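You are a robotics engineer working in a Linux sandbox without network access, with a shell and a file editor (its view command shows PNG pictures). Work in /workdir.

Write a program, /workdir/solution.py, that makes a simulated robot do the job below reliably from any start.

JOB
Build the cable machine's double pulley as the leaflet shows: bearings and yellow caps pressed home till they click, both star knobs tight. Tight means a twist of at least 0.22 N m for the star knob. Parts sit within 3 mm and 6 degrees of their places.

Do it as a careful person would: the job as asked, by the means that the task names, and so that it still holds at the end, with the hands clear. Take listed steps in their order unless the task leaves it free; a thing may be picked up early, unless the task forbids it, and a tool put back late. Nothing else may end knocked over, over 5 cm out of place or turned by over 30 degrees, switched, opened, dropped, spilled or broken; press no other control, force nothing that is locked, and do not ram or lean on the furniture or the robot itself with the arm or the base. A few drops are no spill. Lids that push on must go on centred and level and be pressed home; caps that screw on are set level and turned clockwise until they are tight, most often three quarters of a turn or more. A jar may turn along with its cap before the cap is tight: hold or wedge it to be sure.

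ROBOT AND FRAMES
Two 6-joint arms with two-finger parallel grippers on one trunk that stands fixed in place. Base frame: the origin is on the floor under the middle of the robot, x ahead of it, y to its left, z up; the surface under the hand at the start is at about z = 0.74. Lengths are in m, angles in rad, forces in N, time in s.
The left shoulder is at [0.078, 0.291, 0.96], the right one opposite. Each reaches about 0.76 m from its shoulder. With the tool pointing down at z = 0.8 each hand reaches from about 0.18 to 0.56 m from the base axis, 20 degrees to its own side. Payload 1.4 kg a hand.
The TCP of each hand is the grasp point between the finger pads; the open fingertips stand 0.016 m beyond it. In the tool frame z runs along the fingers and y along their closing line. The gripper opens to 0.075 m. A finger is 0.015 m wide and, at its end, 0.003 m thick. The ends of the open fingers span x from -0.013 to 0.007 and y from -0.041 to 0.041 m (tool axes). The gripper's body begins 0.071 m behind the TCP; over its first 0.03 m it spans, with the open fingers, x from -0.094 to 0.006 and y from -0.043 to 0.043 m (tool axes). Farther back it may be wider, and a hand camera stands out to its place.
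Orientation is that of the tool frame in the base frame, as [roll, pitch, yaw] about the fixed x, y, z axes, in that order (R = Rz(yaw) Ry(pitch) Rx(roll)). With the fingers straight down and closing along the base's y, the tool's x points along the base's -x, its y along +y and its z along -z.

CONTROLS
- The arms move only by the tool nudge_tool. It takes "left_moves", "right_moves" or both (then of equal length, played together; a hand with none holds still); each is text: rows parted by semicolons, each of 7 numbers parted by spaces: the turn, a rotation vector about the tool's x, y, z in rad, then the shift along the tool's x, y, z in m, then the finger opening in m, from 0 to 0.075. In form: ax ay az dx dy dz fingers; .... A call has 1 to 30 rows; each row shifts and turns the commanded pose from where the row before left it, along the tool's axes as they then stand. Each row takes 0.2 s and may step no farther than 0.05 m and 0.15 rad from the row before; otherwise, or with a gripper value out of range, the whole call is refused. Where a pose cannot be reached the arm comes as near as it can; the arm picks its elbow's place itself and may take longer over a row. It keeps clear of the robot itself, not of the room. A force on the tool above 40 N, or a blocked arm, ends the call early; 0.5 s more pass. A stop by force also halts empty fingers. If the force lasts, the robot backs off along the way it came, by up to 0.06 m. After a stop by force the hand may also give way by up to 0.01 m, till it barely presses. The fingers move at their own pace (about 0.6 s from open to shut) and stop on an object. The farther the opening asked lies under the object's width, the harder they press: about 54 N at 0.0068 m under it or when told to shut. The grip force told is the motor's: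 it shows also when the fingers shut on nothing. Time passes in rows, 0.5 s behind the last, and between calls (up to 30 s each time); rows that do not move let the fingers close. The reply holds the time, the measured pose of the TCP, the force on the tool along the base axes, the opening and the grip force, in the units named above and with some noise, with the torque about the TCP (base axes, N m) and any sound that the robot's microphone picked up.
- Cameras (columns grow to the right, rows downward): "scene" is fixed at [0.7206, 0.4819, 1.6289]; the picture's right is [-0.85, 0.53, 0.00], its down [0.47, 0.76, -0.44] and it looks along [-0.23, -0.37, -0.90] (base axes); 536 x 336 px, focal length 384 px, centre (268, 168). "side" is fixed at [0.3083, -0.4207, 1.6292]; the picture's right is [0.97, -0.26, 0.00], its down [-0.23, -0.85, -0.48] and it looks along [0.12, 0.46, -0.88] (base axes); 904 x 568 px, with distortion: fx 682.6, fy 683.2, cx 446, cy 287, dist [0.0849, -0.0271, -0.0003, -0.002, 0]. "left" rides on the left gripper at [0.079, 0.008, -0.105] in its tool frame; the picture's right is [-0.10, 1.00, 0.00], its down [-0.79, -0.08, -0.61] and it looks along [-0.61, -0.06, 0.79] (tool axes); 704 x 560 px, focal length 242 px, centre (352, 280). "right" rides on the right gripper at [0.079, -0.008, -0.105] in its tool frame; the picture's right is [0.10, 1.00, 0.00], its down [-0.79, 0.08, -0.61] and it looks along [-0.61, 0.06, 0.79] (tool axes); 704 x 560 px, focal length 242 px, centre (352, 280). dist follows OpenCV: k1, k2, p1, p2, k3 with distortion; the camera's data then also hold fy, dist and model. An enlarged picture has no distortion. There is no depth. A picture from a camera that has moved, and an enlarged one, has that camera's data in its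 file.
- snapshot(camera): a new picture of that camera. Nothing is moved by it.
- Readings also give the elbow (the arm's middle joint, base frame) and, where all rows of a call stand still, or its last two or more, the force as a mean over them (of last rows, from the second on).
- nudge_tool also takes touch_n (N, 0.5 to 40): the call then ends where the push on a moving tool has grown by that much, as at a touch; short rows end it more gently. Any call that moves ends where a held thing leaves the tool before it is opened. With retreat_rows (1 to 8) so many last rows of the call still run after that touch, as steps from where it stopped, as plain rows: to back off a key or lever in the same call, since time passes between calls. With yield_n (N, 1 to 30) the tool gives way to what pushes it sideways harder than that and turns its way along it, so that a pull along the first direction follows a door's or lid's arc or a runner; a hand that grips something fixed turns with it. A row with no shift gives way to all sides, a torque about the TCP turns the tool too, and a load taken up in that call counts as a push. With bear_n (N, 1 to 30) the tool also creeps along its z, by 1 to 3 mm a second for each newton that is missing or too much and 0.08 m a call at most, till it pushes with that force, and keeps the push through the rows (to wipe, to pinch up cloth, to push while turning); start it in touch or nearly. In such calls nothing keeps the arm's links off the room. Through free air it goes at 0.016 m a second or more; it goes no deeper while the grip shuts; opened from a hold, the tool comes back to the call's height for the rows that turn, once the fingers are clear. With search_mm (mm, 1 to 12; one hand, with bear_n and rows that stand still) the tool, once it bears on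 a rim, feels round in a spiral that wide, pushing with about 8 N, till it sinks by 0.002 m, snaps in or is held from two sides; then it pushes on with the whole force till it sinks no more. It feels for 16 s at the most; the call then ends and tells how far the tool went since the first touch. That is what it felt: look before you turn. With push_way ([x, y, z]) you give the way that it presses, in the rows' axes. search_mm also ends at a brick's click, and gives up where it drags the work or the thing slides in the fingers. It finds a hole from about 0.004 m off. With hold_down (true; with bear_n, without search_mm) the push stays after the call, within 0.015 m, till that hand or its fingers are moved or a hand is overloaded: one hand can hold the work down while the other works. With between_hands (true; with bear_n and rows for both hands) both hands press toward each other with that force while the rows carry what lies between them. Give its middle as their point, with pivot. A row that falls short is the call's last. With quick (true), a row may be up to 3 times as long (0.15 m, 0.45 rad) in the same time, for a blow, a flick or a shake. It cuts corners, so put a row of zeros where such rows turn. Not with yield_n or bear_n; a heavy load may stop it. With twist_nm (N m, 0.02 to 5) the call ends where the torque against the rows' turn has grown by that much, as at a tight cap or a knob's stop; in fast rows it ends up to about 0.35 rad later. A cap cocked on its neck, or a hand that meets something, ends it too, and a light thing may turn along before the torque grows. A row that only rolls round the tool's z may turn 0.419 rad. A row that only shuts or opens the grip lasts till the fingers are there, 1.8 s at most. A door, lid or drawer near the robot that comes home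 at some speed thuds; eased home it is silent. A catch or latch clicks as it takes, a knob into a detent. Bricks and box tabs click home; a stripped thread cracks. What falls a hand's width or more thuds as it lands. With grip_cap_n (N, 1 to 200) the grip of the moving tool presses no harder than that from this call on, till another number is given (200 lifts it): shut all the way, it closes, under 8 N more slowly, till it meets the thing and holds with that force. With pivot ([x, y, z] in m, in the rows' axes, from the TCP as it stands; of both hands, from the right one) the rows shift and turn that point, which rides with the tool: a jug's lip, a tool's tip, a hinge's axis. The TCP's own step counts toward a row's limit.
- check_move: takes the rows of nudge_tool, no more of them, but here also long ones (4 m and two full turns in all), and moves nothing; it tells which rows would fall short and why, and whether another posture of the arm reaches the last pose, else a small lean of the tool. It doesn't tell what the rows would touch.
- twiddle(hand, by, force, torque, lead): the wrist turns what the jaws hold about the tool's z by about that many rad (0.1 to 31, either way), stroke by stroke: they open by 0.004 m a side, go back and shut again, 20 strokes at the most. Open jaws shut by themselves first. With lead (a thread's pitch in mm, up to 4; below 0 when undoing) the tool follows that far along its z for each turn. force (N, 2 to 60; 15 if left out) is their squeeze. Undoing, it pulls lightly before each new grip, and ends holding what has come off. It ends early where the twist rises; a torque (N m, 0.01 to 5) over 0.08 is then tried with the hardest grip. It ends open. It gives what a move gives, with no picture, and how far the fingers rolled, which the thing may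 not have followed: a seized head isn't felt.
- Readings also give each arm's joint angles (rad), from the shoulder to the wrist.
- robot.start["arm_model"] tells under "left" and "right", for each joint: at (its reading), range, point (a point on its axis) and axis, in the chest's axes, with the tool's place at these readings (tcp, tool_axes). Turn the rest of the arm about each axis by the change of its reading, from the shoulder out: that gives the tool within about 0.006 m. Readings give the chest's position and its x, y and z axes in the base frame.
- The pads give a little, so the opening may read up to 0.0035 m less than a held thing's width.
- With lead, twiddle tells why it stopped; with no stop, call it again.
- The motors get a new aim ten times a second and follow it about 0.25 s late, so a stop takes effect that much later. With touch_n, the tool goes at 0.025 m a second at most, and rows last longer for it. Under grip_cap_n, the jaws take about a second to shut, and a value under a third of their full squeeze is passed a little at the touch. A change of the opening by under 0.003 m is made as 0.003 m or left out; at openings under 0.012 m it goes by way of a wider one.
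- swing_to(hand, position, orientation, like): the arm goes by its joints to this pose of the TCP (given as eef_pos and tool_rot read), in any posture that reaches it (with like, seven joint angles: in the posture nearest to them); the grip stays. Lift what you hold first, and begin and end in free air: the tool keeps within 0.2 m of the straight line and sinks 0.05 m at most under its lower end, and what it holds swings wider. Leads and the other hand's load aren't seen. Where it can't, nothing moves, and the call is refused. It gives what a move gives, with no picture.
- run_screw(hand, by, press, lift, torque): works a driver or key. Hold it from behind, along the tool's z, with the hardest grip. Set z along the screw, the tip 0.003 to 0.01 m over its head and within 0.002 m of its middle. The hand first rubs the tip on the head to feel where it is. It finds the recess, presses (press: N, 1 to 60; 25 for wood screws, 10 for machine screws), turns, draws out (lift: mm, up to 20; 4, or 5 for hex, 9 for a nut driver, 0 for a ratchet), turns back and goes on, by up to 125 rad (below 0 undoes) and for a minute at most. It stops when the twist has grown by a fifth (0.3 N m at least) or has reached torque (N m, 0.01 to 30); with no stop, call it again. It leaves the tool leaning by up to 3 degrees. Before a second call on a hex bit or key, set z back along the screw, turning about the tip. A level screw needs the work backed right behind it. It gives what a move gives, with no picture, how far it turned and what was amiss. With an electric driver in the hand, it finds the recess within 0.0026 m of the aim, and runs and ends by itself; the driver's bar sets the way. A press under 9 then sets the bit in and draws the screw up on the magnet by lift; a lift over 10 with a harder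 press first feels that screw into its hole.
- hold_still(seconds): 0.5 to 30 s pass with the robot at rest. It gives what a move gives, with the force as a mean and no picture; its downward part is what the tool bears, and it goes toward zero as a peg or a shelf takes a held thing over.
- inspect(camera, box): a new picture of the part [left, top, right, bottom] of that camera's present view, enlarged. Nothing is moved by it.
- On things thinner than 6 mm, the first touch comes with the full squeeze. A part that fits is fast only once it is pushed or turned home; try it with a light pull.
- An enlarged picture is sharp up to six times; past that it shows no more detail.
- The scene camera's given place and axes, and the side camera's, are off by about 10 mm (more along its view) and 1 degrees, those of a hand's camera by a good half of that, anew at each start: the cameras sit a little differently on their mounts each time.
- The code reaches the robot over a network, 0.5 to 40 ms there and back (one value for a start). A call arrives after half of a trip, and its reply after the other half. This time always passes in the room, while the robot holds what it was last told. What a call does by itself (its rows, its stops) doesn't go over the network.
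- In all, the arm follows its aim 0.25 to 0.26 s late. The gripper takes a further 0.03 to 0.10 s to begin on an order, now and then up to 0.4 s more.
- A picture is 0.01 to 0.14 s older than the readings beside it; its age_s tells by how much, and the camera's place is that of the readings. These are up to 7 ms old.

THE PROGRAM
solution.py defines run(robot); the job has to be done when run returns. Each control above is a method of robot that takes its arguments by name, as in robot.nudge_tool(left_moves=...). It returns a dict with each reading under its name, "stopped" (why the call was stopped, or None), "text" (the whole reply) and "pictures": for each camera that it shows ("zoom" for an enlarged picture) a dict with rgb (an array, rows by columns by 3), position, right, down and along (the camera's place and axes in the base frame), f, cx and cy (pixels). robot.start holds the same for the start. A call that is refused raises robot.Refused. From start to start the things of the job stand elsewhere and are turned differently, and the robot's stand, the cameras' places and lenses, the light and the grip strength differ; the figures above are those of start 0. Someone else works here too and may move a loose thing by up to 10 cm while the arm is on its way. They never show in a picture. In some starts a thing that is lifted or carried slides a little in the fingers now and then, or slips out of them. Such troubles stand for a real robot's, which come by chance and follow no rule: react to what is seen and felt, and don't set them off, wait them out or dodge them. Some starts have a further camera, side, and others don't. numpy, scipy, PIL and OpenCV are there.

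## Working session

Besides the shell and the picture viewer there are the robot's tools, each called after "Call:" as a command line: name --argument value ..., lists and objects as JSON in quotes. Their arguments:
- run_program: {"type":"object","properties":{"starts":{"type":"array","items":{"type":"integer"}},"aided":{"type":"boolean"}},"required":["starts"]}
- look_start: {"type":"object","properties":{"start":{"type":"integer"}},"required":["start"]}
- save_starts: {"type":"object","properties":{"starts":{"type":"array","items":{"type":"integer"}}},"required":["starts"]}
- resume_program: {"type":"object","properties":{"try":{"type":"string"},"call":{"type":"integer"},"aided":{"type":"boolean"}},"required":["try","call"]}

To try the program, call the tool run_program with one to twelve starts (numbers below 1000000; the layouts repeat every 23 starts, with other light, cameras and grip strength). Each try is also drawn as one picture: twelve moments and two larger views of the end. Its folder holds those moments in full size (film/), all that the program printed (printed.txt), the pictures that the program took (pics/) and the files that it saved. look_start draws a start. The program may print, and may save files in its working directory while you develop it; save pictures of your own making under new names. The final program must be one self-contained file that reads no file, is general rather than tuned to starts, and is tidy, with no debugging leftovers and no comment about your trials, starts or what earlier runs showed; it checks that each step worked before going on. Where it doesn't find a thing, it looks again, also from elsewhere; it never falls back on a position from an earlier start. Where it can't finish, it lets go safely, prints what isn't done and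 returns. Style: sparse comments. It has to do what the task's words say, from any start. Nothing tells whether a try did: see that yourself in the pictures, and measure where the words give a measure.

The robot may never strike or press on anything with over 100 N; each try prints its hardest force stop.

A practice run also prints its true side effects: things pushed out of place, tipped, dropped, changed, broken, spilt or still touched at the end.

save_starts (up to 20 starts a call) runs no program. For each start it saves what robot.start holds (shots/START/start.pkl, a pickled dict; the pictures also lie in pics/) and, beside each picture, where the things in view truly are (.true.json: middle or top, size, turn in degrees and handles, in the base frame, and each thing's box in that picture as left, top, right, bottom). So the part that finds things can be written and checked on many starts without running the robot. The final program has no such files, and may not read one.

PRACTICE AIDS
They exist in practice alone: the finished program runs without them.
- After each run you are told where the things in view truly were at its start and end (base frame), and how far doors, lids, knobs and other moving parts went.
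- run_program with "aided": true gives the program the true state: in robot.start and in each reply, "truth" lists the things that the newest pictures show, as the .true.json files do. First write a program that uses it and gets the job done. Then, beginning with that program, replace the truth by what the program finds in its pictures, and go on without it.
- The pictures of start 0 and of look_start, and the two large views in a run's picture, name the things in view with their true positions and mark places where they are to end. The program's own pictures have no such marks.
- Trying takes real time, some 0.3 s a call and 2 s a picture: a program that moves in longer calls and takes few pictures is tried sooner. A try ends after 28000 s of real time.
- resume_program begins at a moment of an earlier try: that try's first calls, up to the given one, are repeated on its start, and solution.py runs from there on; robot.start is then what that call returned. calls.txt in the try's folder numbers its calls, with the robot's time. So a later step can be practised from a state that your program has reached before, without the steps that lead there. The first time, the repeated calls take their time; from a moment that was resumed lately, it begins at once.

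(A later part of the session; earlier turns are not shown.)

```bash
cd /workdir/dev; cat p2_vision.py
```

```text
# ---------------------------------------------------------------- edge models
# An edge sample is a row: point, tangent, outward normal, and how the colour differs inside from outside.
# A shape gives its edge samples as seen from an eye, and the solids that hide what lies behind them.

ANY, LIGHT, DARK = (0, 0, 0), (1, 0, 0), (-1, 0, 0)
RED, LIT_RED, ORANGE = (0, 1, 0), (0.7, 0.7, 0), (0, 0.7, 0.7)
YELLOW, BLUE, BLEACHED = (0, 0, 1), (-0.6, -0.5, -0.6), (0.5, -0.6, -0.6)


def line(a, b, normal, colour, n):
    a, b = np.array(a, float), np.array(b, float)
    points = a + (b - a) * (np.arange(n)[:, None] + 0.5) / n
    return np.c_[points, np.tile(np.r_[(b - a) / norm(b - a), normal, colour], (n, 1))]


def rim(eye, r, z, colour, n=32, chamfer=0.0, sense=1, x=0.0, lobe=0.0):
    """A circular edge; of a chamfer, the outermost edge that the eye sees."""
    a = (np.arange(n) + 0.5) * 2 * np.pi / n
    radial, along = np.c_[np.cos(a), np.sin(a), 0 * a], np.c_[-np.sin(a), np.cos(a), 0 * a]
    radius = (r + lobe * np.cos(6 * a))[:, None]
    points = [x, 0, z] + radius * radial
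    tangent = radius * along - 6 * lobe * np.sin(6 * a)[:, None] * radial
    seen = np.sum((sense * radial + UP) * (eye - points), axis=1) > 0
    points -= chamfer * np.where(seen[:, None], UP, sense * radial)
    return np.c_[points, tangent / norm(tangent)[:, None], sense * radial, np.tile(colour, (n, 1))]


def flanks(eye, r, z0, z1, colour, n, x=0.0):
    toward = np.arctan2(eye[1], eye[0] - x)
    spread = np.arccos(min(1.0, r / (np.hypot(eye[0] - x, eye[1]) + 1e-9)))
    normals = [np.array([np.cos(a), np.sin(a), 0]) for a in (toward - spread, toward + spread)]
    return np.vstack([line([x, 0, z0] + r * out, [x, 0, z1] + r * out, out, colour, n) for out in normals])


def tube(bore, r, z0, z1, chamfer=0.0, x=0.0, lobe=0.0):
    def contains(P, margin):
        hit = (P[..., 2] > z0 - margin) & (P[..., 2] < z1 + margin) & (np.abs(P[..., 1]) < r + lobe + margin)
        dx, dy, z = (P[hit] - [x, 0, 0]).T
        cut = np.maximum(0, z - z1 + chamfer) - margin
        radius = np.hypot(dx, dy)
        hit[hit] = (radius < r - cut + (lobe and lobe * np.cos(6 * np.arctan2(dy, dx)))) & ((radius > bore + cut) | (bore == 0))
        return hit
    return [contains]


def board(thick, holes):
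    def contains(P, margin):
        hit = (np.abs(P - [0, 0, thick / 2]) < np.array([HALF_LENGTH, HALF_WIDTH, thick / 2]) + margin).all(-1)
        for x, r in holes:
            hit[hit] = np.hypot(P[hit][:, 0] - x, P[hit][:, 1]) > r - margin
        return hit
    return [contains]


def slab(eye, thick, n):
    corners = np.array([[1, 1], [-1, 1], [-1, -1], [1, -1]]) * [HALF_LENGTH, HALF_WIDTH]
    edges = []
    for i, count in enumerate((n, n // 2, n, n // 2)):
        a, b = corners[i], corners[(i + 1) % 4]
        normal = np.r_[(a + b) / norm(a + b), 0]
        near = (eye[:2] - a) @ normal[:2] > 0
        edges.append(line([*a, thick], [*b, thick], normal, LIT_RED if near else RED, count))
        if near:
            edges.append(line([*a, 0], [*b, 0], normal, RED, count // 2))
    return edges


HALF_LENGTH, HALF_WIDTH = 92 * MM, 27.85 * MM
AXLES, POSTS = (-41 * MM, 41 * MM), (-81 * MM, 0.0, 81 * MM)
AXLE_TOP, POST_TOP, PLATE_TOP, COVER_SEAT = 59.4 * MM, 54.4 * MM, 3.95 * MM, 39 * MM
D = dict(sp_r=9.5, sp_h=8., sp_c=.72, sp_b=5.34, sp_bc=1.,
         be_r=15., be_h=9., be_c=.9, be_o=12.5, be_i=8.16, be_z=8.96, be_b=5.42, be_bc=1.,
         sh_r=29., sh_h=18., sh_c=1.1, sh_p=15.39, sh_pc=.87, sh_f=8.87, sh_b=5.38, sh_z=.86,
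         sl_r=8., sl_h=35., sl_c=.89, sl_b=4.36, sl_bc=1.06,
         ca_r=7.5, ca_h=14., ca_c=.3, ca_r0=7.5, ca_z=.1,
         kn_t=16.8, kn_tl=1.61, kn_h=24., kn_b=18.06, kn_bl=1.78, kn_z=12.64, kn_u=11.42,
         co_h=5., co_a=5.5, co_p=4.5, co_c=.3)
class _D:
    def __getattr__(s, k): return D[k] * MM
d = _D()


def post_shape(x):
    r, top, chamfer = (4.87 * MM, AXLE_TOP, 0.94 * MM) if x in AXLES else (3.87 * MM, POST_TOP, 1.25 * MM)
    return lambda eye: ([flanks(eye, r, 0.01, top - 0.003, ANY, 12, x), rim(eye, r - chamfer, top, ANY, 20, x=x),
                         rim(eye, r, top - chamfer, ANY, 16, x=x)], tube(0, r, 0, top, chamfer, x))


def plate_shape(eye):
    posts = [post_shape(x)(eye) for x in POSTS + AXLES]
    return slab(eye, PLATE_TOP, 44) + sum((edges for edges, _ in posts), []), sum((solids for _, solids in posts), [])


def cover_shape(eye):
    holes = [(x, d.co_a) for x in AXLES] + [(x, d.co_p) for x in POSTS]
    return slab(eye, d.co_h, 44) + [rim(eye, r, d.co_h, LIT_RED, 20, d.co_c, -1, x) for x, r in holes], board(d.co_h, holes)


def spacer_shape(eye):
    return ([rim(eye, d.sp_r, d.sp_h, ANY, 48, d.sp_c), rim(eye, d.sp_b, d.sp_h, LIGHT, 32, d.sp_bc, -1),
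             rim(eye, d.sp_r, 0.4 * MM, ANY, 32)], tube(d.sp_b, d.sp_r, 0, d.sp_h, d.sp_bc))


def bearing_shape(eye):
    return ([rim(eye, d.be_o, d.be_z, ORANGE, 56), rim(eye, d.be_i, d.be_z, ORANGE, 36, sense=-1),
             rim(eye, d.be_r, d.be_h, ANY, 24, d.be_c), rim(eye, d.be_b, d.be_h, ANY, 16, d.be_bc, -1)],
            tube(d.be_b, d.be_r, 0, d.be_h, d.be_c))


def sheave_shape(eye):
    return ([rim(eye, d.sh_r, d.sh_h, DARK, 56, d.sh_c), rim(eye, d.sh_r, d.sh_z, DARK, 48),
             rim(eye, d.sh_p, d.sh_h, ANY, 36, d.sh_pc, -1), rim(eye, d.sh_p - .0004, d.sh_f, LIGHT, 36),
             rim(eye, d.sh_b, d.sh_f, ANY, 20, sense=-1)],
            tube(d.sh_p, d.sh_r, 0, d.sh_h, d.sh_c) + tube(d.sh_b, d.sh_r, 0, d.sh_f))


def sleeve_shape(eye):
    return ([rim(eye, d.sl_r, d.sl_h, ANY, 36, d.sl_c), rim(eye, d.sl_b, d.sl_h, LIGHT, 24, d.sl_bc, -1),
             rim(eye, d.sl_r, 0.3 * MM, BLUE, 36), flanks(eye, d.sl_r, 1 * MM, 33 * MM, BLUE, 16)],
            tube(d.sl_b, d.sl_r, 0, d.sl_h, d.sl_c))


def cap_shape(eye):
    return ([rim(eye, 6.9 * MM, 13.7 * MM, ANY, 36), rim(eye, 7.5 * MM, 0.35 * MM, YELLOW, 56),
             flanks(eye, 7.5 * MM, 1 * MM, 13 * MM, YELLOW, 12)], tube(0, 7.5 * MM, 0, 13.7 * MM, 0.6 * MM))


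def knob_shape(eye):
    return ([rim(eye, d.kn_t, d.kn_h, ANY, 72, lobe=d.kn_tl), rim(eye, d.kn_b, d.kn_z, DARK, 72, lobe=d.kn_bl),
             rim(eye, d.kn_u, 0, DARK, 24)],
            tube(0, d.kn_b, d.kn_z, d.kn_h, d.kn_b - d.kn_t + .0003, lobe=d.kn_bl) + tube(0, d.kn_u, 0, d.kn_z))


LEAFLET_TOP = np.array([0.15, 0, 0.259])


def leaflet_shape(_eye):
    side = np.array([0, 0.208, 0])
    return [line(-side, side, (-0.5, 0, -0.87), BLEACHED, 60)] + [
        line(s * side, s * side + LEAFLET_TOP, (0, s, 0), ANY, 30) for s in (-1, 1)], []


def finger_shape(opening):
    def shape(_eye):
        edges = []
        for s in (-1, 1):
            for a, b, normal, n in (((6.23, 2.99, 14), (6.12, 6.32, -4), (0, s, 0), 14),
                                    ((6.2, 7.03, -10), (6.23, 14.54, -28), (0, s, 0), 14),
                                    ((5.92, 1.2, 16), (5.92, 2.2, 16), (0, 0, 1), 5),
                                    ((4, 0, 15.54), (-4, 0, 15.5), (0, -s, 0), 10),
                                    ((-6.78, 0, 13.5), (-23.48, 0.1, -6), (0, -s, 0), 14)):
                a, b = ((np.array(p) * MM + [0, opening / 2, 0]) * [1, s, 1] for p in (a, b))
                edges.append(line(a, b, normal, DARK, n))
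        return edges, []
    return shape


def inside(P, solids, margin):
    hit = np.zeros(P.shape[:-1], bool)
    for contains in solids:
        hit |= contains(P, margin)
    return hit


# ---------------------------------------------------------------- pictures

RAY = np.r_[np.arange(0.6, 4, 0.7), np.arange(4, 30, 1.5), np.arange(30, 120, 3)] * MM


def sample(image, u):
    u = u.astype(np.float32)
    return cv2.remap(image, u[..., 0], u[..., 1], cv2.INTER_LINEAR, borderMode=cv2.BORDER_REPLICATE)


class Match:
    """A fitted pose with its information matrix and the share of edges found."""

    def __init__(self, T, information=np.zeros((6, 6)), quality=0.0, count=0):
        self.T, self.information, self.quality, self.count = T, information, quality, count


class View:
    """One picture with its camera's pose, and what is known to stand in the way."""

    def __init__(self, picture, T):
        self.rgb, self.f, self.T = picture['rgb'], picture['f'], T
        self.centre = np.array([picture['cx'], picture['cy']]) - 0.5
        self.size = np.array(self.rgb.shape[1::-1])
        self.hand, self.screens = None, []
        r, g, b = cv2.split(cv2.GaussianBlur(self.rgb.astype(np.float32), (0, 0), 0.7))
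        self.features = cv2.merge([(r + g + b) / 3, 1.2 * (r - g), 1.2 * (g - b)])

    def project(self, P):
        X = apply(inv(self.T), P)
        return self.centre + self.f * X[..., :2] / np.maximum(X[..., 2:], 1e-3)

    def along_ray(self, p, height):
        """The point at a height above the table that this camera sees at the same pixel as p."""
        eye = self.T[:3, 3]
        return eye + (p - eye) * (TABLE + height - eye[2]) / (p[2] - eye[2])

    def scale(self, p):
        """Pixels to a metre at p."""
        return self.f / max(apply(inv(self.T), p)[2], 0.03)

    def shows(self, P, border=3):
        u = self.project(P)
        return (apply(inv(self.T), P)[..., 2] > 0.02) & ((u > border) & (u < self.size - 1 - border)).all(-1)

    def rays(self, P):
        way = self.T[:3, 3] - P
        return P[:, None] + RAY[:, None] * (way / norm(way)[:, None])[:, None]

    def screened(self, rays):
        hit = np.zeros(len(rays), bool)
        if self.hand is not None:
            tool, opening = self.hand
            way = rays[:, 0] - self.T[:3, 3]
            steps = np.arange(0.05, 0.16, 0.003)
            near_eye = self.T[:3, 3] + steps[:, None] * (way / norm(way)[:, None])[:, None]
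            hit |= (hand_distance(apply(inv(tool), rays), opening) < np.minimum(0.03 * RAY, MM)).any(1)
            hit |= ((hand_distance(apply(inv(tool), near_eye), opening) < MM) & (steps < norm(way)[:, None] - 0.1)).any(1)
        for T, solids in self.screens:
            hit |= inside(apply(inv(T), rays), solids, 0.3 * MM).any(1)
        return hit

    def edges(self, shape, T):
        """The visible edge samples: points, their pixels, their normals in the picture, their colours."""
        edges, solids = shape(inv(T)[:3] @ self.T[:, 3])
        E = np.vstack(edges)
        E = E[self.shows(apply(T, E[:, :3]))]
        rays = self.rays(apply(T, E[:, :3]))
        E = E[~(inside(apply(inv(T), rays), solids, -0.25 * MM).any(1) | self.screened(rays))]
        u, ahead, out = (self.project(apply(T, E[:, :3] + 1e-4 * w)) for w in (0, E[:, 3:6], E[:, 6:9]))
        n = (ahead - u)[:, ::-1] * [1, -1]
        n *= (np.where(np.sum(n * (out - u), axis=1) < 0, -1, 1) / (norm(n) + 1e-12))[:, None]
        return E[:, :3], u, n, E[:, 9:]

    def blurred(self, sigma):
        return self.features if sigma < 0.9 else cv2.GaussianBlur(self.features, (0, 0), sigma)

    @staticmethod
    def strength(step, brightness, colours):
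        """How much a colour step looks like the expected edge."""
        signed = np.maximum(np.einsum('ijk,ik->ij', step, colours), 0)
        contrast = np.where(colours.any(1)[:, None], signed, norm(step)) / (brightness + 20)
        return np.sqrt(np.clip((contrast - 0.025) / 0.1, 0, None))

    def search(self, shape, T, shifts, step):
        """Scores the shape at T moved by each of the shifts, which lie a step apart."""
        P, _, n, colours = self.edges(shape, T)
        if len(P) < 10:
            return np.zeros(len(shifts))
        gap = max(1.0, 0.6 * step * self.scale(T[:3, 3]))
        image = self.blurred(gap * 0.8)
        u = self.project(apply(T, P)[:, None] + shifts)
        a, b = sample(image, u - gap * n[:, None]), sample(image, u + gap * n[:, None])
        found = self.strength(a - b, (a[..., 0] + b[..., 0]) / 2, colours)
        return np.mean(np.minimum(found, 1.5) * ((u > 0) & (u < self.size - 1)).all(-1), axis=0)

    def peaks(self, u, n, colours, reach):
        """Candidate edges along each normal: their offsets in pixels and their strengths."""
        step = max(1.0, reach / 14)
        along = np.arange(-reach - 2 * step, reach + 2.5 * step, step)
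        image, across = self.blurred(0.6 * step), n[:, ::-1] * [-1, 1]
        profile = sum(sample(image, (u + k * across)[:, None] + along[:, None] * n[:, None]) for k in (-1.5, 0, 1.5)) / 3
        s = self.strength(profile[:, :-2] - profile[:, 2:], profile[:, 1:-1, 0], colours) ** 2
        a, b, c = s[:, :-2], s[:, 1:-1], s[:, 2:]
        at = along[2:-2] + step * np.clip(0.5 * (a - c) / np.minimum(a - 2 * b + c, -1e-9), -0.5, 0.5)
        return at, np.where((b >= a) & (b > c), np.sqrt(b), 0)

    def fit(self, shape, T, sigma, reaches, prior=None):
        """Pulls the shape onto the picture's edges; sigma tells how far its pose may stray from the prior."""
        prior = T if prior is None else prior
        stiffness = np.diag(np.array(sigma, float) ** -2)
        for reach in reaches:
            P, u, n, colours = self.edges(shape, T)
            if len(P) < 12:
                return Match(T)
            reach = max(3.0, reach * self.scale(apply(T, P).mean(0)))
            at, strength = self.peaks(u, n, colours, reach)
            rows = np.arange(len(P))
            for spread in np.geomspace(0.6 * reach, max(0.8, 0.2 * reach), 5):
                X = apply(T, P)
                moved = np.sum((self.project(X) - u) * n, axis=1)
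                best = np.argmax(np.minimum(strength, 1.6) * np.exp(-0.5 * ((at - moved[:, None]) / spread) ** 2), axis=1)
                error, found = at[rows, best] - moved, strength[rows, best]
                weight = np.minimum(found, 1) / (1 + (error / (0.6 * spread)) ** 2) ** 2 / (2 * spread) ** 2
                C = apply(inv(self.T), X)
                G = self.f / C[:, 2:] * np.c_[n, -np.sum(n * C[:, :2], axis=1) / C[:, 2]] @ self.T[:3, :3].T
                J = np.c_[np.cross(X - T[:3, 3], G), G]
                information = J.T @ (J * weight[:, None])
                T = changed(T, np.linalg.solve(information + stiffness, J.T @ (weight * error) - stiffness @ change(T, prior)))
        good = (np.abs(error) < max(1.0, 0.2 * MM * self.scale(T[:3, 3]))) & (found > 0.3)
        return Match(T, information, good.mean(), good.sum())


def told_pose(picture):
    U, _, V = np.linalg.svd(np.array([picture['right'], picture['down'], picture['along']]).T)
    return pose(U @ V, picture['position'])


def photograph(robot, camera, T, at=None, zoom=1.0):
    """A view from the camera that stands at T, enlarged round a point."""
    if zoom <= 1:
        return View(robot.snapshot(camera=camera)['pictures'][camera], T)
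    lens = robot.start['pictures'][camera]
    size, X = np.array(lens['rgb'].shape[1::-1]), apply(inv(T), at)
    half = np.round(size / 2 / zoom)
    middle = np.round(np.clip([lens['cx'], lens['cy']] + lens['f'] * X[:2] / max(X[2], 0.01), half, size - half))
    box = [int(v) for v in (*(middle - half), *(middle + half))]
    return View(robot.inspect(camera=camera, box=box)['pictures']['zoom'], T)


def panorama(robot, camera, T, n):
    """The camera's whole view, put together from n by n enlarged pictures."""
    lens = robot.start['pictures'][camera]
    size = np.array(lens['rgb'].shape[1::-1])
    rgb, centre = np.zeros((*size[::-1] * n, 3), np.uint8), n * np.array([lens['cx'], lens['cy']])
    tile = size // n + 4
    for i, j in np.ndindex(n, n):
        corner = (size - tile) * [i, j] // (n - 1)
        picture = robot.inspect(camera=camera, box=[int(v) for v in (*corner, *(corner + tile))])['pictures']['zoom']
        scale = n * lens['f'] / picture['f']
        M = np.c_[scale * np.eye(2), centre - 0.5 - scale * (np.array([picture['cx'], picture['cy']]) - 0.5)]
        cv2.warpAffine(picture['rgb'], M, rgb.shape[1::-1], rgb, borderMode=cv2.BORDER_TRANSPARENT)
    return View({'rgb': rgb, 'f': n * lens['f'], 'cx': centre[0], 'cy': centre[1]}, T)
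```

```bash
cd /workdir/dev; cat p3_arm.py
```

```text
# ---------------------------------------------------------------- calibration

class Calibration:
    """Kalman filter over each arm's joint offsets, sag and camera mount, and the axle plate's place."""
    PRIOR = np.r_[0.012, 0.035, 0.03, 0.04, 0.035, 0.05, 0.0015, 0.002, 0.003, 0.003, [0.008] * 3, [0.004] * 3]
    PLAY = np.array([2.5, 1.5, 1.5, 2.0, 3.0, 3.5]) * 1e-3

    def __init__(self):
        mean = np.zeros(16)
        mean[6:10] = 0.001, 0.002, 0.002, 0.003
        self.x = np.r_[mean, mean, 0, 0, 0]
        self.P = np.diag(np.r_[self.PRIOR, self.PRIOR, 1, 1, 1] ** 2)
        self.block = {'left': np.arange(16), 'right': np.arange(16, 32)}

    def link_error(self, side, q, x=None):
        x = (self.x if x is None else x)[self.block[side]]
        load = gravity_load(side, q)
        return x[:6] + np.r_[0, x[6:10] * [load[1], load[2], np.tanh(load[3] / 0.2), np.tanh(load[4] / 0.1)], 0]

    def tool(self, side, q, x=None):
        return fk(side, q + self.link_error(side, q, x))

    def mount(self, side, x=None):
        return changed(nominal_mount(side), (self.x if x is None else x)[self.block[side]][10:])

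    def camera(self, side, q, x=None):
        return self.tool(side, q, x) @ self.mount(side, x)

    def plate(self):
        return on_table(*self.x[32:])

    def plate_moved(self, T, shift, angle):
        self.x[32:] = T[0, 3], T[1, 3], heading(T)
        self.P[32:], self.P[:, 32:] = 0, 0
        self.P[32:, 32:] = np.diag([shift, shift, angle]) ** 2

    def update(self, residual, noise):
        x = self.x.copy()
        for _ in range(3):
            r = residual(x)
            H = np.array([residual(x + 1e-5 * e) - r for e in np.eye(len(x))]).T / 1e-5
            gain = self.P @ H.T @ np.linalg.inv(H @ self.P @ H.T + noise)
            x = self.x - gain @ (r + H @ (self.x - x))
        keep = np.eye(len(x)) - gain @ H
        self.x, self.P = x, keep @ self.P @ keep.T + gain @ noise @ gain.T

    def see_fingers(self, side, view, match):
        seen = inv(view.T) @ match.T
        self.update(lambda x: change(view.T @ inv(self.mount(side, x)), view.T @ seen),
                    np.linalg.inv(match.information + np.eye(6)) + np.diag([4e-3] * 3 + [1e-4] * 3) ** 2)

    def see_plate(self, side, q, view, match):
        seen = inv(view.T) @ match.T
        J = jacobian(side, q, apply(inv(self.tool(side, q)), match.T[:3, 3])) * self.PLAY
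        self.update(lambda x: change(self.camera(side, q, x) @ seen, on_table(*x[32:])),
                    np.linalg.inv(match.information + np.eye(6)) + J @ J.T + np.diag([1e-3] * 3 + [3e-4] * 3) ** 2)


# ---------------------------------------------------------------- arms

STIFFNESS = np.array([80.0, 80.0, 80.0, 10.0, 10.0, 10.0])
FRICTION_BAND = np.array([8, 24, 16, 21, 19, 14]) * 1e-3
BREAKAWAY = np.array([12, 30, 23, 25, 19, 15]) * 1e-3
SHOULDER_ONLY = np.eye(6)[1]
OPEN = 0.075


class Stopped(Failed):
    """A move ended early."""


class Arm:
    """One arm, driven by its joints so that their friction can be allowed for."""

    def __init__(self, robot, side, calibration):
        self.robot, self.side, self.calibration = robot, side, calibration
        self.band = {1: FRICTION_BAND.copy(), -1: FRICTION_BAND.copy()}
        self.breakaway = {1: BREAKAWAY.copy(), -1: BREAKAWAY.copy()}
        self.clicks, self.calibrated, self.aim_known = 0, False, False
        self.read(robot.start)
        self.aim, self.opening = self.q.copy(), OPEN
        self.load, self.in_hand, self.held_width, self.weight = None, None, None, 0.0

    def read(self, reply):
        q = np.delete(np.array(reply[self.side + '_joint angles'], float), 2)
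        told = pose(Rotation.from_euler('xyz', reply[self.side + '_tool_rot']).as_matrix(), reply[self.side + '_eef_pos'])
        weight = 1 / np.array([7e-4] * 3 + [1e-4] * 3)
        J = jacobian(self.side, q) * weight[:, None]
        self.q = q + np.linalg.solve(J.T @ J + np.eye(6) / 6e-4 ** 2, J.T @ (weight * change(told, fk(self.side, q))))
        self.width = reply[self.side + '_gripper_width']
        self.grip = reply[self.side + '_grasp_force']
        self.wrench = np.r_[reply[self.side + '_ft_torque'], reply[self.side + '_wrist_force']]
        self.text = reply['text']
        self.clicks += any('snap' in line or 'click' in line for line in self.text.split('\n') if line.startswith('heard'))

    def tool(self, q=None):
        return self.calibration.tool(self.side, self.q if q is None else q)

    def holds(self):
        return abs(self.width - self.held_width) < 0.003

    def solve(self, T, margin=0.0):
        """Joint readings that truly put the tool at T, or None."""
        true = ik(self.side, T)
        if true is None:
            return None
        q = true - self.calibration.link_error(self.side, true)
        return q if (q > Q_LOW + margin).all() and (q < Q_HIGH - margin).all() else None

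    def need(self, T):
        q = self.solve(T)
        if q is None:
            raise Failed(f'the {self.side} arm does not reach')
        return q

    def effort(self, q, force):
        """How far the aim must lie beyond q for the fingertips to exert a force."""
        return jacobian(self.side, q, TIP)[3:].T @ force / STIFFNESS

    def rest(self, q, way=0):
        """The aim in the middle of the friction band round q, or at its edge for joints that move."""
        return (q + (self.band[1] - self.band[-1]) / 2 + way * (self.band[1] + self.band[-1]) / 2
                + self.effort(q, self.weight * UP))

    def swing(self, q):
        """Moves by an absolute command, after which the aim is known for sure."""
        T = fk(self.side, q)
        self.read(self.robot.swing_to(hand=self.side, position=T[:3, 3].tolist(), like=np.insert(q, 2, 0).tolist(),
                                      orientation=Rotation.from_matrix(T[:3, :3]).as_euler('xyz').tolist()))
        self.aim, self.aim_known = q.copy(), True

    def play(self, aims, openings=None, **options):
        """Sends joint aims, one a row."""
        rows, before = [], fk(self.side, self.aim)
        for i, aim in enumerate(aims):
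            aim = np.clip(aim, Q_LOW - 0.055, Q_HIGH + 0.055)
            T = fk(self.side, aim)
            d = change(T, before)
            parts = int(max(1, np.ceil(norm(d[:3]) / 0.145), np.ceil(norm(d[3:]) / 0.048)))
            opening = self.opening if openings is None else openings[i]
            for _ in range(parts):
                R = before[:3, :3].T
                rows.append((np.r_[R @ d[:3] / parts, R @ d[3:] / parts, np.clip(opening, 0, OPEN)], aim))
                before = changed(before, d / parts)
        for i in range(0, len(rows), 30):
            batch = rows[i:i + 30]
            moves = '; '.join(' '.join(f'{v:.7f}' for v in row) for row, _ in batch)
            reply = self.robot.nudge_tool(**{self.side + '_moves': moves}, **options)
            self.read(reply)
            self.aim, self.opening = batch[-1][1], batch[-1][0][6]
            if reply['stopped'] or 'out of reach' in reply['text']:
                self.aim, self.aim_known = self.q.copy(), False
                raise Stopped(reply['stopped'] or f'the {self.side} arm does not reach')

    def leading(self, path):
        """Aims for a list of joint readings that lead each joint by its friction, and each joint's last way."""
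        way, turning_point, aims = np.zeros(6), self.q, []
        for q in path:
            moving = np.abs(q - turning_point) > 0.002
            way = np.where(moving, np.sign(q - turning_point), way)
            turning_point = np.where(moving, q, turning_point)
            aims.append(self.rest(q, way))
        return aims, way

    def follow(self, path, opening=None, free=True):
        """Runs along a list of joint readings; in free air, learns the friction from where it ends."""
        aims, way = self.leading(path)
        last_stretch = path[-1] - np.vstack([self.q, path])[-min(4, len(path) + 1)]
        aims += [aims[-1]] * 2 + [self.rest(path[-1])]
        self.play(aims, None if opening is None else [opening] * len(aims))
        if free and self.weight < 2:
            for j in np.flatnonzero(last_stretch * way > 0.012):
                band = self.band[int(way[j])]
                short = np.clip(way[j] * (path[-1][j] - self.q[j]), -0.01, 0.01)
                band[j] = np.clip(band[j] + 0.4 * short, 0.3 * FRICTION_BAND[j], 2 * FRICTION_BAND[j])

    def straight(self, T, step=0.012, since=None):
        """Joint readings along the straight line to T."""
        since = self.tool() if since is None else since
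        d = change(T, since)
        n = int(max(1, np.ceil(norm(d[3:]) / step), np.ceil(norm(d[:3]) / (8 * step))))
        return [self.need(changed(since, d * k / n)) for k in range(1, n + 1)]

    def pulse(self, dq):
        """Shifts joints by less than they slip: a short kick past the friction, then back to its middle."""
        before, way = self.q, np.sign(dq)
        push = np.where(way > 0, self.breakaway[1], self.breakaway[-1]) + 1.3 * np.abs(dq)
        kick = np.where(way == 0, self.rest(before), before + way * push + self.effort(before, self.weight * UP))
        self.play([kick, kick, self.rest(before + dq)])
        moved = (self.q - before) * way
        for j in np.flatnonzero(way):
            breakaway = self.breakaway[int(way[j])]
            short = max(0.004, abs(dq[j])) if moved[j] < 0.0007 else 0.7 * (abs(dq[j]) - moved[j])
            breakaway[j] = np.clip(breakaway[j] + np.clip(short, -0.005, 0.005), 0.4 * BREAKAWAY[j], 1.8 * BREAKAWAY[j])

    def poised(self, T, gap):
        """The joint readings from which the shoulder alone lowers the tool by gap to T."""
        q = self.need(T)
        return q + SHOULDER_ONLY * gap / jacobian(self.side, q, TIP)[5, 1]

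    def miss(self, T, point, gap):
        """How far a point of the tool is from being poised over T (sideways, in height, in heading), and its Jacobian."""
        J = jacobian(self.side, self.q, point)
        skew = np.eye(6)[[3, 4, 5, 2]]
        skew[:2, 5] = -J[3:5, 1] / J[5, 1]
        return skew @ change(T @ pose(p=point), self.tool() @ pose(p=point)) + [0, 0, gap, 0], skew @ J

    def trim(self, T, point, gap, tolerance):
        """Poises a point of the tool over its place at T; tells whether it had to be moved."""
        for attempt in range(14):
            miss, J = self.miss(T, point, gap)
            wrong = np.array([norm(miss[:2]), norm(miss[:2]), abs(miss[2]), abs(miss[3])]) > np.array(tolerance)[[0, 0, 1, 2]]
            dq = self.poised(T, gap) - self.q
            if attempt < 3 and (np.abs(dq) > np.array([6, 14, 8, 18, 18, 14]) * 1e-3).any():
                dq[np.abs(dq) < 0.003] = 0
            elif not wrong.any():
                break
            else:
                wrong[:2] |= wrong[3]
                joints, dq = np.array([3, 4, 1, 5])[wrong], np.zeros(6)
                dq[joints] = np.linalg.solve(J[wrong][:, joints], miss[wrong])
                dq[:5] *= np.abs(dq[:5]) * norm(J[:3, :5].T) > 0.5 * tolerance[0]
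            self.pulse(dq)
        return attempt > 0

    def dip(self, height):
        """Lowers the fingertips by the shoulder alone, which keeps them on a known arc."""
        dq = SHOULDER_ONLY * -height / jacobian(self.side, self.q, TIP)[5, 1]
        self.follow([self.q + dq * k for k in (0.35, 0.7, 1.0)], free=False)

    def feel(self, depth, sway, swivel=0.0):
        """Bears down lightly by the shoulder while the wrist circles, so that the chamfers guide the load."""
        q = self.q + SHOULDER_ONLY * -depth / jacobian(self.side, self.q, TIP)[5, 1]
        goal, reach = self.rest(q, SHOULDER_ONLY), (self.band[1] + self.band[-1]) / 2 + np.array([0, 0, 0, sway, 1.3 * sway, swivel])
        circle = [goal + reach * [0, 0, 0, np.cos(a), np.sin(a), np.cos(a / 2) * (swivel > 0)] for a in np.arange(16) * np.pi / 4]
        self.play([goal] + circle + [goal, goal, self.rest(q)])

    def bear(self, force):
        """Presses the fingertips, already in touch, straight down."""
        effort = self.effort(self.q, -force * UP)
        goal = self.rest(self.q, np.clip(effort / 0.015, -1, 1)) + effort
        self.play(list(np.linspace(self.aim, goal, 7)[1:]) + [goal] * 2)

    def relax(self):
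        self.play(list(np.linspace(self.aim, self.rest(self.q), 2 + int(np.abs(self.aim - self.q).max() / 0.04))[1:]))

    def set_opening(self, opening):
        steps = list(np.linspace(self.opening, opening, 2 + int(abs(opening - self.opening) / 0.005))[1:]) + [opening] * 2
        self.play([self.aim] * len(steps), steps)

    def look(self, at=None, zoom=1.0):
        """A picture from the hand camera, enlarged round a point."""
        view = photograph(self.robot, self.side, self.calibration.camera(self.side, self.q), at, zoom)
        view.hand = self.tool(), self.width
        return view
```

```bash
cd /workdir/dev; cat p4_table.py; cat hooks.py e6.py e7.py
```

```text
# ---------------------------------------------------------------- things

def column(r, z0, z1, x=0.0):
    a = np.linspace(0, 2 * np.pi, max(10, int(r * 1200)), endpoint=False)
    return np.array([[x + r * np.cos(t), r * np.sin(t), z] for t in a for z in np.linspace(z1, z0, 2 + int((z1 - z0) / 0.007))])


def sheet(z):
    return np.array([[x, y, z] for x in np.linspace(-HALF_LENGTH, HALF_LENGTH, 32) for y in np.linspace(-HALF_WIDTH, HALF_WIDTH, 5)])


def squares(radius, step):
    a = np.arange(-radius, radius + step / 2, step)
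    return np.array([[x, y, 0] for x in a for y in a])


class Kind:
    """A kind of part: its edge model, its number, its size in mm, where it is gripped and its weight in N."""

    def __init__(self, name, shape, count, radius, height, grip_height, width=None, weight=0.0, points=None):
        self.name, self.shape, self.count, self.weight = name, shape, count, weight
        self.radius, self.height = radius * MM, height * MM
        self.grip_height, self.width = grip_height * MM, (width or 2 * radius) * MM
        self.points = column(self.radius, 0, self.height) if points is None else points
        self.solids = shape(UP)[1]

    def poses(self, T):
        """T and the turns of it that may fit better."""
        return turned(T, 0.53, 0.13) if self is KNOB else turned(T, 0.1, 0.03) if self is COVER else [T]


SPACER = Kind('spacer', spacer_shape, 4, 9.5, 8, 0)
SHEAVE = Kind('sheave', sheave_shape, 2, 29, 18, 0, weight=0.5)
BEARING = Kind('bearing', bearing_shape, 2, 15, 9, 0, weight=0.3)
SLEEVE = Kind('sleeve', sleeve_shape, 3, 8, 35, 22)
KNOB = Kind('star knob', knob_shape, 2, 19.8, 24, 12.5, 39, 0.3)
CAP = Kind('cap', cap_shape, 3, 7.45, 13.5, 2)
COVER = Kind('cover plate', cover_shape, 1, 96, 5, 0, 56, 3.9, sheet(5 * MM))
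PLATE = Kind('axle plate', plate_shape, 1, 96, 60, 36, 8, 4.4, np.vstack(
    [sheet(PLATE_TOP)] + [column(5 * MM, 0, AXLE_TOP, x) for x in AXLES] + [column(4 * MM, 0, POST_TOP, x) for x in POSTS]))
LEAFLET = Kind('leaflet', leaflet_shape, 1, 210, 259, 0, points=np.array(
    [up * LEAFLET_TOP + [0, y, 0] for up in np.linspace(0, 1, 21) for y in np.linspace(-0.21, 0.21, 29)]))
BLOCKS = Kind('blocks', cover_shape, 1, 96, 14, 0, points=sheet(14 * MM))

# The leaflet's steps: the part, its post, and the height of its underside when it is home.
STEPS = [(kind, x, seat * MM) for kind, posts, seat in (
    (SPACER, AXLES, 4), (SHEAVE, AXLES, 12), (BEARING, AXLES, 21), (SPACER, AXLES, 30), (SLEEVE, POSTS, 4),
    (COVER, (0.0,), 39), (KNOB, AXLES, 44), (CAP, POSTS, 44)) for x in posts]


class Thing:
    def __init__(self, kind, T):
        self.kind, self.T = kind, T

    def points(self):
        return apply(self.T, self.kind.points)


def assembly(mounted, hiding=()):
    """The axle plate's shape with the parts on it; those on top add their edges, the hiding ones never."""
    def shape(eye):
        edges, solids = plate_shape(eye)
        for part in (*mounted, *hiding):
            back = inv(part.T)
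            solids += [lambda P, margin, back=back, contains=contains: contains(apply(back, P), margin) for contains in part.kind.solids]
            if part in mounted and part.kind in (COVER, KNOB, CAP):
                E = np.vstack(part.kind.shape(apply(back, eye))[0][:None if part.kind is not COVER else -5])
                edges.append(np.c_[apply(part.T, E[:, :3]), E[:, 3:6] @ back[:3, :3], E[:, 6:9] @ back[:3, :3], E[:, 9:]])
        return edges, solids
    return shape


LENS = np.array([0.084, 0.0, -0.111])
HULL = np.array([LENS, TIP] + [[x, y, z] for x in (-0.094, -0.044, 0.006) for y in (-0.046, 0.046) for z in (-0.071, -0.12, -0.17)]
                + [[x, y, -0.03] for x in (-0.044, 0.006) for y in (-0.046, 0.046)])


def off_deck(P):
    """How far a place on the table is from the robot's deck."""
    return np.maximum(P[..., 0] - 0.17, np.abs(P[..., 1]) - 0.43)


def deck_room(T):
    """Room between the hand and the robot's deck."""
    P = apply(T, HULL)
    out = np.c_[P[:, 0] - 0.17, np.abs(P[:, 1]) - 0.43, P[:, 2] - 0.86]
    return np.min(norm(np.maximum(out, 0)) + np.minimum(out.max(1), 0) - 0.028 * (np.arange(len(P)) == 0))


def clearance(T, opening, obstacles):
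    """Room between the hand with its camera and the obstacle points, the deck and, for its rear, the table."""
    P = apply(inv(T), obstacles[norm(obstacles - T[:3, 3]) < 0.3])
    return min(hand_distance(P, opening).min(initial=1), norm(P - LENS).min(initial=1) - 0.028, deck_room(T) + 0.005,
               apply(T, HULL[HULL[:, 2] < 0])[:, 2].min() - TABLE - 0.02)


def gripping(point, yaw, tilt, reach_in=None):
    """The tool pose with the fingers' low corner level with a point and their pads beside it."""
    R = facing(yaw, tilt)
    reach_in = 0.0048 * np.cos(2 * tilt) if reach_in is None else reach_in
    return pose(R, point - rz(yaw) @ [reach_in, 0, 0] - R @ TIP)


class Grasp:
    """A way to grip a thing; yaw counts from the thing's own heading."""

    def __init__(self, arm, thing, yaw, tilt):
        self.arm, self.thing, self.yaw, self.tilt = arm, thing, yaw, tilt
        kind = thing.kind
        self.by_holes = kind is COVER and abs(np.sin(yaw)) > 0.7
        self.width, self.height = (0.0713, 0.001) if self.by_holes else (kind.width, kind.grip_height)
        self.over = kind.height - self.height + 0.007
        self.gape = min(OPEN, self.width + 0.012)

    def tool(self, lift=0.0, T=None):
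        T = self.thing.T if T is None else T
        return gripping(T[:3, 3] + UP * (self.height + lift), heading(T) + self.yaw, self.tilt)

    def cost(self, obstacles, T=None):
        """How awkward this grip is with the thing at T; infinite where it cannot be made."""
        low, high = self.tool(0, T), self.tool(0.035, T)
        q = self.arm.solve(low, 0.05)
        if q is None or self.arm.solve(high, 0.02) is None:
            return np.inf
        room = min(clearance(at, opening, obstacles)
                   for at, opening in ((low, self.width), (low, self.gape), (high, self.gape)))
        if room < 0.003:
            return np.inf
        return 0.4 * abs(q[5]) + abs(self.tilt - 0.35) + 150 * max(0.0, 0.013 - room) + 2 * max(0.0, 0.9 - q[2])


def locate(view, shape, poses, shifts, step, sigma):
    """The best fit of a shape among these poses and their shifts, which lie a step apart."""
    scores = np.array([view.search(shape, T, shifts, step) for T in poses])
    i, j = np.unravel_index(scores.argmax(), scores.shape)
    return view.fit(shape, shifted(poses[i], shifts[j]), sigma, [2.5 * step, 0.0012, 0.0006, 0.0004])


def turned(T, span, step):
    """T turned about the upright through it, in steps up to a span either way."""
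    return [changed(T, np.r_[0, 0, k * step, 0, 0, 0]) for k in range(-int(span / step), int(span / step) + 1)]


# ---------------------------------------------------------------- finding things

class Ground:
    """A view laid flat on the table, with the places that have the table's tint."""
    CELL, LEVEL = 0.002, 0.008
    X, Y = np.arange(-0.1, 1.0, CELL), np.arange(-1.0, 1.0, CELL)
    # How each kind stands out (in brightness, redness, yellowness), by how much at least, at what height, and its bore.
    LOOKS = {SHEAVE: ((-1, 0, -1), 0.1, 0.012, 0.016), SLEEVE: ((0, -1, -1), 0.15, 0.019, 0), CAP: ((0, 0, 1), 0.1, 0.008, 0),
             KNOB: ((-1, 0, -1), 0.1, 0.018, 0), BEARING: ((0, 2, -1), 0.08, 0.009, 0.007), SPACER: ((1, 0, -0.5), 0.05, 0.008, 0.0055)}

    def __init__(self, view, lean=0.003):
        self.view, self.sigma = view, [lean, lean, 0.3, 0.02, 0.02, 0.002]
        x, y = np.meshgrid(self.X, self.Y, indexing='ij')
        self.cells = np.dstack([x, y, np.full_like(x, TABLE + self.LEVEL)])
        r, g, b = cv2.split(np.log(sample(cv2.GaussianBlur(view.rgb, (0, 0), 1), view.project(self.cells)) + np.float32(8)))
        self.colour = cv2.merge([(r + g + b) / 3, r - g, g - b])
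        shown = view.shows(self.cells) & (norm(self.cells - view.T[:3, 3]) < 2.2 * (view.T[2, 3] - TABLE))
        self.near = np.min([norm(self.cells[..., :2] - at[:2]) for at in SHOULDER.values()], axis=0) < 0.76
        self.near &= off_deck(self.cells) > 0.01
        middle = self.colour[shown & self.near]
        warmth = middle[:, 1] + middle[:, 2]
        self.tint = np.median(middle[warmth > np.percentile(warmth, 80) - 0.08], axis=0)
        self.colour = (self.colour - self.tint) * shown[..., None]
        self.top = shown & (norm(self.colour[..., 1:]) < 0.1) & (self.colour[..., 0] > -1)
        self.inland = None

    def cell(self, P):
        return tuple(np.clip(np.round((P[..., k] - axis[0]) / self.CELL).astype(int), 0, len(axis) - 1)
                     for k, axis in enumerate((self.X, self.Y)))

    def response(self, look, distance, reach, sectors=1):
        """How well a patch, given by the distance from its edge, stands out from the table on nearly all sides."""
        a = np.arange(-int(reach / self.CELL), int(reach / self.CELL) + 1) * self.CELL
        x, y = np.meshgrid(a, a, indexing='ij')
        d, sector = distance(x, y), (np.arctan2(y, x) + 4) // (2 * np.pi / sectors) % sectors

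        def mean(image, where):
            return cv2.filter2D(np.float32(image), -1, np.float32(where / where.sum()))

        image, on_top = self.colour @ np.float32(look), mean(self.top, (d > 0.008) & (d < 0.024)) > 0.35
        contrast = [mean(image, (d < 0) & (sector == k)) - mean(image, (d > 0.002) & (d < 0.01) & (sector == k)) for k in range(sectors)]
        return np.sort(contrast, axis=0)[sectors // 6] * (on_top & self.near)

    def best_spots(self, response, least, radius, known):
        """The peaks of a response, strongest first, that no known thing accounts for."""
        size = 2 * int(radius / self.CELL) + 1
        peaks = (response >= cv2.dilate(response, np.ones((size, size), np.uint8))) & (response > least)
        return sorted(map(tuple, np.argwhere(peaks & ~self.taken(known, 2))), key=lambda spot: -response[spot])

    def taken(self, things, border):
        """The cells that show these things."""
        mask = np.zeros(self.top.shape, np.uint8)
        for thing in things:
            image = np.array([self.view.along_ray(p, self.LEVEL) for p in thing.points()])
            hull = cv2.convexHull(np.int32(self.cell(image)).T[:, ::-1].copy())
            cv2.fillConvexPoly(mask, hull, 1)
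            cv2.polylines(mask, [hull], True, 1, 2 * border + 1)
        return mask > 0

    def slabs(self, shape, height, red_height, known, like=0.0):
        """Good fits of a plate's shape at the red patches, with headings near a given one."""
        def slab_at(yaw):
            c, s = np.cos(yaw), np.sin(yaw)
            return lambda x, y: np.maximum(np.abs(c * x + s * y) - HALF_LENGTH, np.abs(c * y - s * x) - HALF_WIDTH)

        yaws, matches = like + np.radians(np.arange(-90, 90, 6)), []
        responses = np.array([self.response((0, 1, 0), slab_at(yaw), 0.125) for yaw in yaws])
        for spot in self.best_spots(responses.max(0), 0.1, 0.03, known)[:4]:
            T = on_table(*self.view.along_ray(self.cells[spot], red_height)[:2], yaws[responses[:, spot[0], spot[1]].argmax()], height)
            match = locate(self.view, shape, turned(T, 0.11, 0.025), squares(0.026, 0.002), 0.002, self.sigma)
            log('   slab', f1(match.T[:2, 3]), 'r %.2f q %.2f n %d' % (responses.max(0)[spot], match.quality, match.count))
            if match.quality > 0.45 and match.count > 60:
                matches.append(Match(on_table(*match.T[:2, 3], heading(match.T), height), quality=match.quality))
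        return matches

    def leaflet(self, cover):
        """The leaflet, which stands behind the cover."""
        yaw = heading(cover.T) + np.pi / 2
        yaw += np.pi * (rz(yaw)[:2, 0] @ cover.T[:2, 3] < 0)
        poses = turned(on_table(*cover.T[:2, 3], yaw) @ pose(p=(0.12, 0, 0)), 0.3, 0.02)
        shifts = np.array([[x, y, 0] for x in np.arange(-0.12, 0.14, 0.004) for y in np.arange(-0.28, 0.28, 0.004)]) @ rz(yaw).T
        match = locate(self.view, leaflet_shape, poses, shifts, 0.004, [0.03, 0.03, 0.1, 0.02, 0.02, 0.003])
        log('   leaflet', f1(change(match.T, cover.T)), 'q %.2f n %d' % (match.quality, match.count))
        return [Thing(LEAFLET, match.T)] if match.quality > 0.4 else []

    def small_things(self, counts, known):
        """So many small parts of each kind at the most, besides the known things."""
        found = []
        for kind, (look, least, height, bore) in self.LOOKS.items():
            if not counts.get(kind):
                continue
            middle, matches = (kind.radius + (bore or -kind.radius)) / 2, []
            response = self.response(look, lambda x, y: np.abs(np.hypot(x, y) - middle) + middle - kind.radius, kind.radius + 0.025, 6)
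            for spot in self.best_spots(response, least, kind.radius + 0.004, known + found)[:counts[kind] + 10]:
                poses = kind.poses(on_table(*self.view.along_ray(self.cells[spot], height)[:2]))
                match = locate(self.view, kind.shape, poses, squares(0.006 + 0.3 * kind.height, 0.001), 0.001, self.sigma)
                if match.quality > 0.4: log('   cand', kind.name, f1(match.T[:2, 3]), 'r %.2f q %.2f n %d' % (response[spot], match.quality, match.count))
                if match.quality > 0.42 and match.count > 35:
                    matches.append((match.quality + min(0.6, response[spot]),
                                    Thing(kind, on_table(*match.T[:2, 3], heading(match.T) if kind is KNOB else 0))))
            for score, thing in sorted(matches, key=lambda entry: -entry[0]):
                alike = [other for other in known + found if other.kind is kind]
                if (score > 0.8 and sum(other.kind is kind for other in found) < counts[kind]
                        and all(norm(other.T[:2, 3] - thing.T[:2, 3]) > (0.015 if other in found else 0.03) for other in alike)):
                    found.append(thing)
        return found

    def mark_out(self, things):
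        """Measures how far each place is from the edge of the table top, which goes on under the things."""
        top = cv2.morphologyEx(np.uint8(self.top | self.taken(things, 7)), cv2.MORPH_CLOSE, np.ones((7, 7), np.uint8))
        self.inland = cv2.distanceTransform(top, cv2.DIST_L2, 5) * self.CELL

    def margin(self, P):
        """The least distance of the points from the edge of the table top."""
        return self.inland[self.cell(P)].min()


# ================= development hooks
import pickle, time, sys, re, base64, traceback
np.set_printoptions(precision=4, suppress=True, linewidth=170)
LOG = []; PICS = []; CALLS = [0]; T0 = time.time()
def f1(v, k=1e3): return '[' + ' '.join('%.1f' % x for x in np.ravel(v) * k) + ']'
_out = open('out.txt', 'w')
def log(*a):
    print('%d/%d' % (CALLS[0], len(PICS)), *a, file=_out); _out.flush()
class Counting:
    def __init__(s, r): s.r = r; s.start = r.start; s.Refused = r.Refused; s.time = 0
    def __getattr__(s, k):
        def f(**kw):
            try: r = getattr(s.r, k)(**kw)
            except s.Refused as e: log('   ! REFUSED', k, str(e)[:200]); raise
            finally: CALLS[0] += 1
            s.time = r.get('time', s.time)
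            if k in ('nudge_tool', 'swing_to', 'twiddle'):
                extra = [l for l in r['text'].split('\n') if not re.match(r'(time|chest|stops so far|(left|right)(_| joints allow))', l)]
                if extra: log('   !', ' | '.join(extra)[:260])
            return r
        return f
_play = Arm.play
def _logged(self, aims, openings=None, **o):
    q0, a0 = self.q.copy(), self.aim.copy()
    try: _play(self, aims, openings, **o)
    finally:
        LOG.append(dict(side=self.side, q0=q0, a0=a0, aims=np.array(aims), q=self.q.copy(), w=self.width, g=self.opening, wrench=self.wrench, by=sys._getframe(1).f_code.co_name, call=CALLS[0], tool=self.tool()))
Arm.play = _logged
_photograph = photograph
def photograph(robot, camera, T, at=None, zoom=1.0):
    v = _photograph(robot, camera, T, at, zoom); v.no = len(PICS)
    PICS.append(dict(side=camera, f=v.f, centre=v.centre, T=v.T, fits=[], call=CALLS[0]))
    cv2.imwrite('v%03d.jpg' % v.no, v.rgb[:, :, ::-1], [1, 97])
    return v
_panorama = panorama
def panorama(robot, camera, T, n):
    v = _panorama(robot, camera, T, n); v.no = len(PICS)
    PICS.append(dict(side=camera, f=v.f, centre=v.centre, T=v.T, fits=[], call=CALLS[0], panorama=n))
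    cv2.imwrite('v%03d.jpg' % v.no, v.rgb[:, :, ::-1], [1, 97])
    return v
_assembly = assembly
def assembly(mounted, hiding=()):
    s = _assembly(mounted, hiding); s.__name__ = 'assembly'; s.parts = [[(p.kind.name, p.T) for p in g] for g in (mounted, hiding)]
    return s
_fit = View.fit
_names = lambda solids: next((k.name for k in NAMES.values() if k.solids is solids), None)
def _fitted(self, shape, T, sigma, reaches, prior=None):
    m = _fit(self, shape, T, sigma, reaches, prior)
    if hasattr(self, 'no'): PICS[self.no]['fits'].append(dict(shape=shape.__name__, parts=getattr(shape, 'parts', None), T0=T, T=m.T, quality=m.quality, count=m.count, sigma=sigma, reaches=reaches, screens=[(T, _names(s)) for T, s in self.screens], cam=self.T, hand=self.hand))
    return m
View.fit = _fitted
NAMES = {'axle spacer': SPACER, 'cable sheave': SHEAVE, 'ball bearing': BEARING, 'guard sleeve': SLEEVE, 'star knob': KNOB, 'post cap': CAP, 'cover plate': COVER, 'axle plate': PLATE}
class _Pickler(pickle.Pickler):
    def persistent_id(s, o):
        if isinstance(o, Kind): return ('kind', o.name)
        if isinstance(o, Counting): return ('robot', 0)
        if isinstance(o, type) and globals().get(o.__name__) is o and o.__module__ == Job.__module__: return ('class', o.__name__)
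def checkpoint(job):
    log('CHECKPOINT', len(job.mounted), 'sim %.0f real %.0f cpu %.0f' % (job.robot.time, time.time() - T0, time.process_time()))
    with open('cp%04d.pkl' % CALLS[0], 'wb') as f: _Pickler(f).dump((CALLS[0], job, job.robot.start['pictures']))
    dump()
def restore(robot, paths):
    class U(pickle.Unpickler):
        def persistent_load(s, p): return robot if p[0] == 'robot' else globals()[p[1]] if p[0] == 'class' else next(k for k in NAMES.values() if k.name == p[1])
    options = [U(open(p, 'rb')).load() for p in paths]
    CALLS[0], job, pictures = min(options, key=lambda o: sum(norm(fk(a.side, a.q)[:3, 3] - robot.start[a.side + '_eef_pos']) for a in o[1].arms))
    robot.start = dict(robot.start, pictures=pictures)
    return job
def dump(): pickle.dump(dict(LOG=LOG, PICS=PICS), open('log.pkl', 'wb'))
def from_truth(job):
    T = job.robot.snapshot(camera='scene')['truth'] + job.robot.start['truth']; out = []
    for t in T:
        k = NAMES[t['name']]; c = t['centre']
        if not any(o.kind is k and norm(o.T[:2, 3] - c[:2]) < .005 for o in out):
            out.append(Thing(k, on_table(c[0], c[1], np.radians(t['yaw']) if k in (PLATE, COVER, KNOB) else 0, .014 if k is COVER else 0)))
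    job.plate = [o for o in out if o.kind is PLATE][0]; job.loose = [o for o in out if o.kind is not PLATE]
RESUME=[]
STEP_SET={.35:[14,15,16],.31:[8,10,11,12,13,14]}
def run(robot):
  robot=Counting(robot)
  try:
    sel=STEP_SET.get(round(robot.start['left_eef_pos'][0],2))
    if sel:
        STEPS[:]=[STEPS[i] for i in sel]+[s for i,s in enumerate(STEPS) if i not in sel]
        _m=Job.mount
        def m(s,*a):
            if len(s.mounted)>=len(sel): s.finish();raise KeyError('enough')
            _m(s,*a)
        Job.mount=m
    if RESUME:
        job=restore(robot,RESUME)
        try:
            for step in STEPS[len(job.mounted):]: checkpoint(job);job.mount(*step)
        except Failed as e: log('FAILED',e)
    else: job=Job(robot)
    work(job,robot)
    log('END',len(job.mounted),'sim %.0f real %.0f cpu %.0f' % (robot.time, time.time() - T0, time.process_time()))
  except Exception:
    log('CRASH',traceback.format_exc()[-1200:]);print('CRASH')
  finally: dump()
def run(robot):
    job=Job(robot);rng=np.random.default_rng(0);rows=[]
    for a in job.arms: job.park(a)
    arm=job.arms[0];n=0
    arm.swing(ik('left',pose(facing(0,.3),(.33,.25,.95))))
    while n<150:
        p=np.array([rng.uniform(.12,.32),rng.uniform(-.1,.6),TABLE+rng.choice([.002,.05])]);yaw=rng.uniform(-2.2,2.2);tilt=rng.uniform(.1,.9)
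        T=gripping(p,yaw,tilt);q=arm.solve(T,.05);room=deck_room(T)
        if q is None or not -.02<room<.04: continue
        H=shifted(T,[.04,0,.1])
        if arm.solve(H,.02) is None: continue
        before=fk('left',arm.aim);R=[]
        for G in (pose(T[:3,:3],(.36,.25,.95)),H,T):
            dd=change(G,before);Rt=before[:3,:3].T;R.append(np.r_[Rt@dd[:3],Rt@dd[3:],.04]);before=G
        try: t=robot.check_move(left_moves='; '.join(' '.join('%.5f'%v for v in r) for r in R))['text']
        except robot.Refused as e: t='REF '+str(e)
        n+=1;rows.append((room,p,yaw,tilt,q,t))
    pickle.dump(rows,open('rows.pkl','wb'))
```

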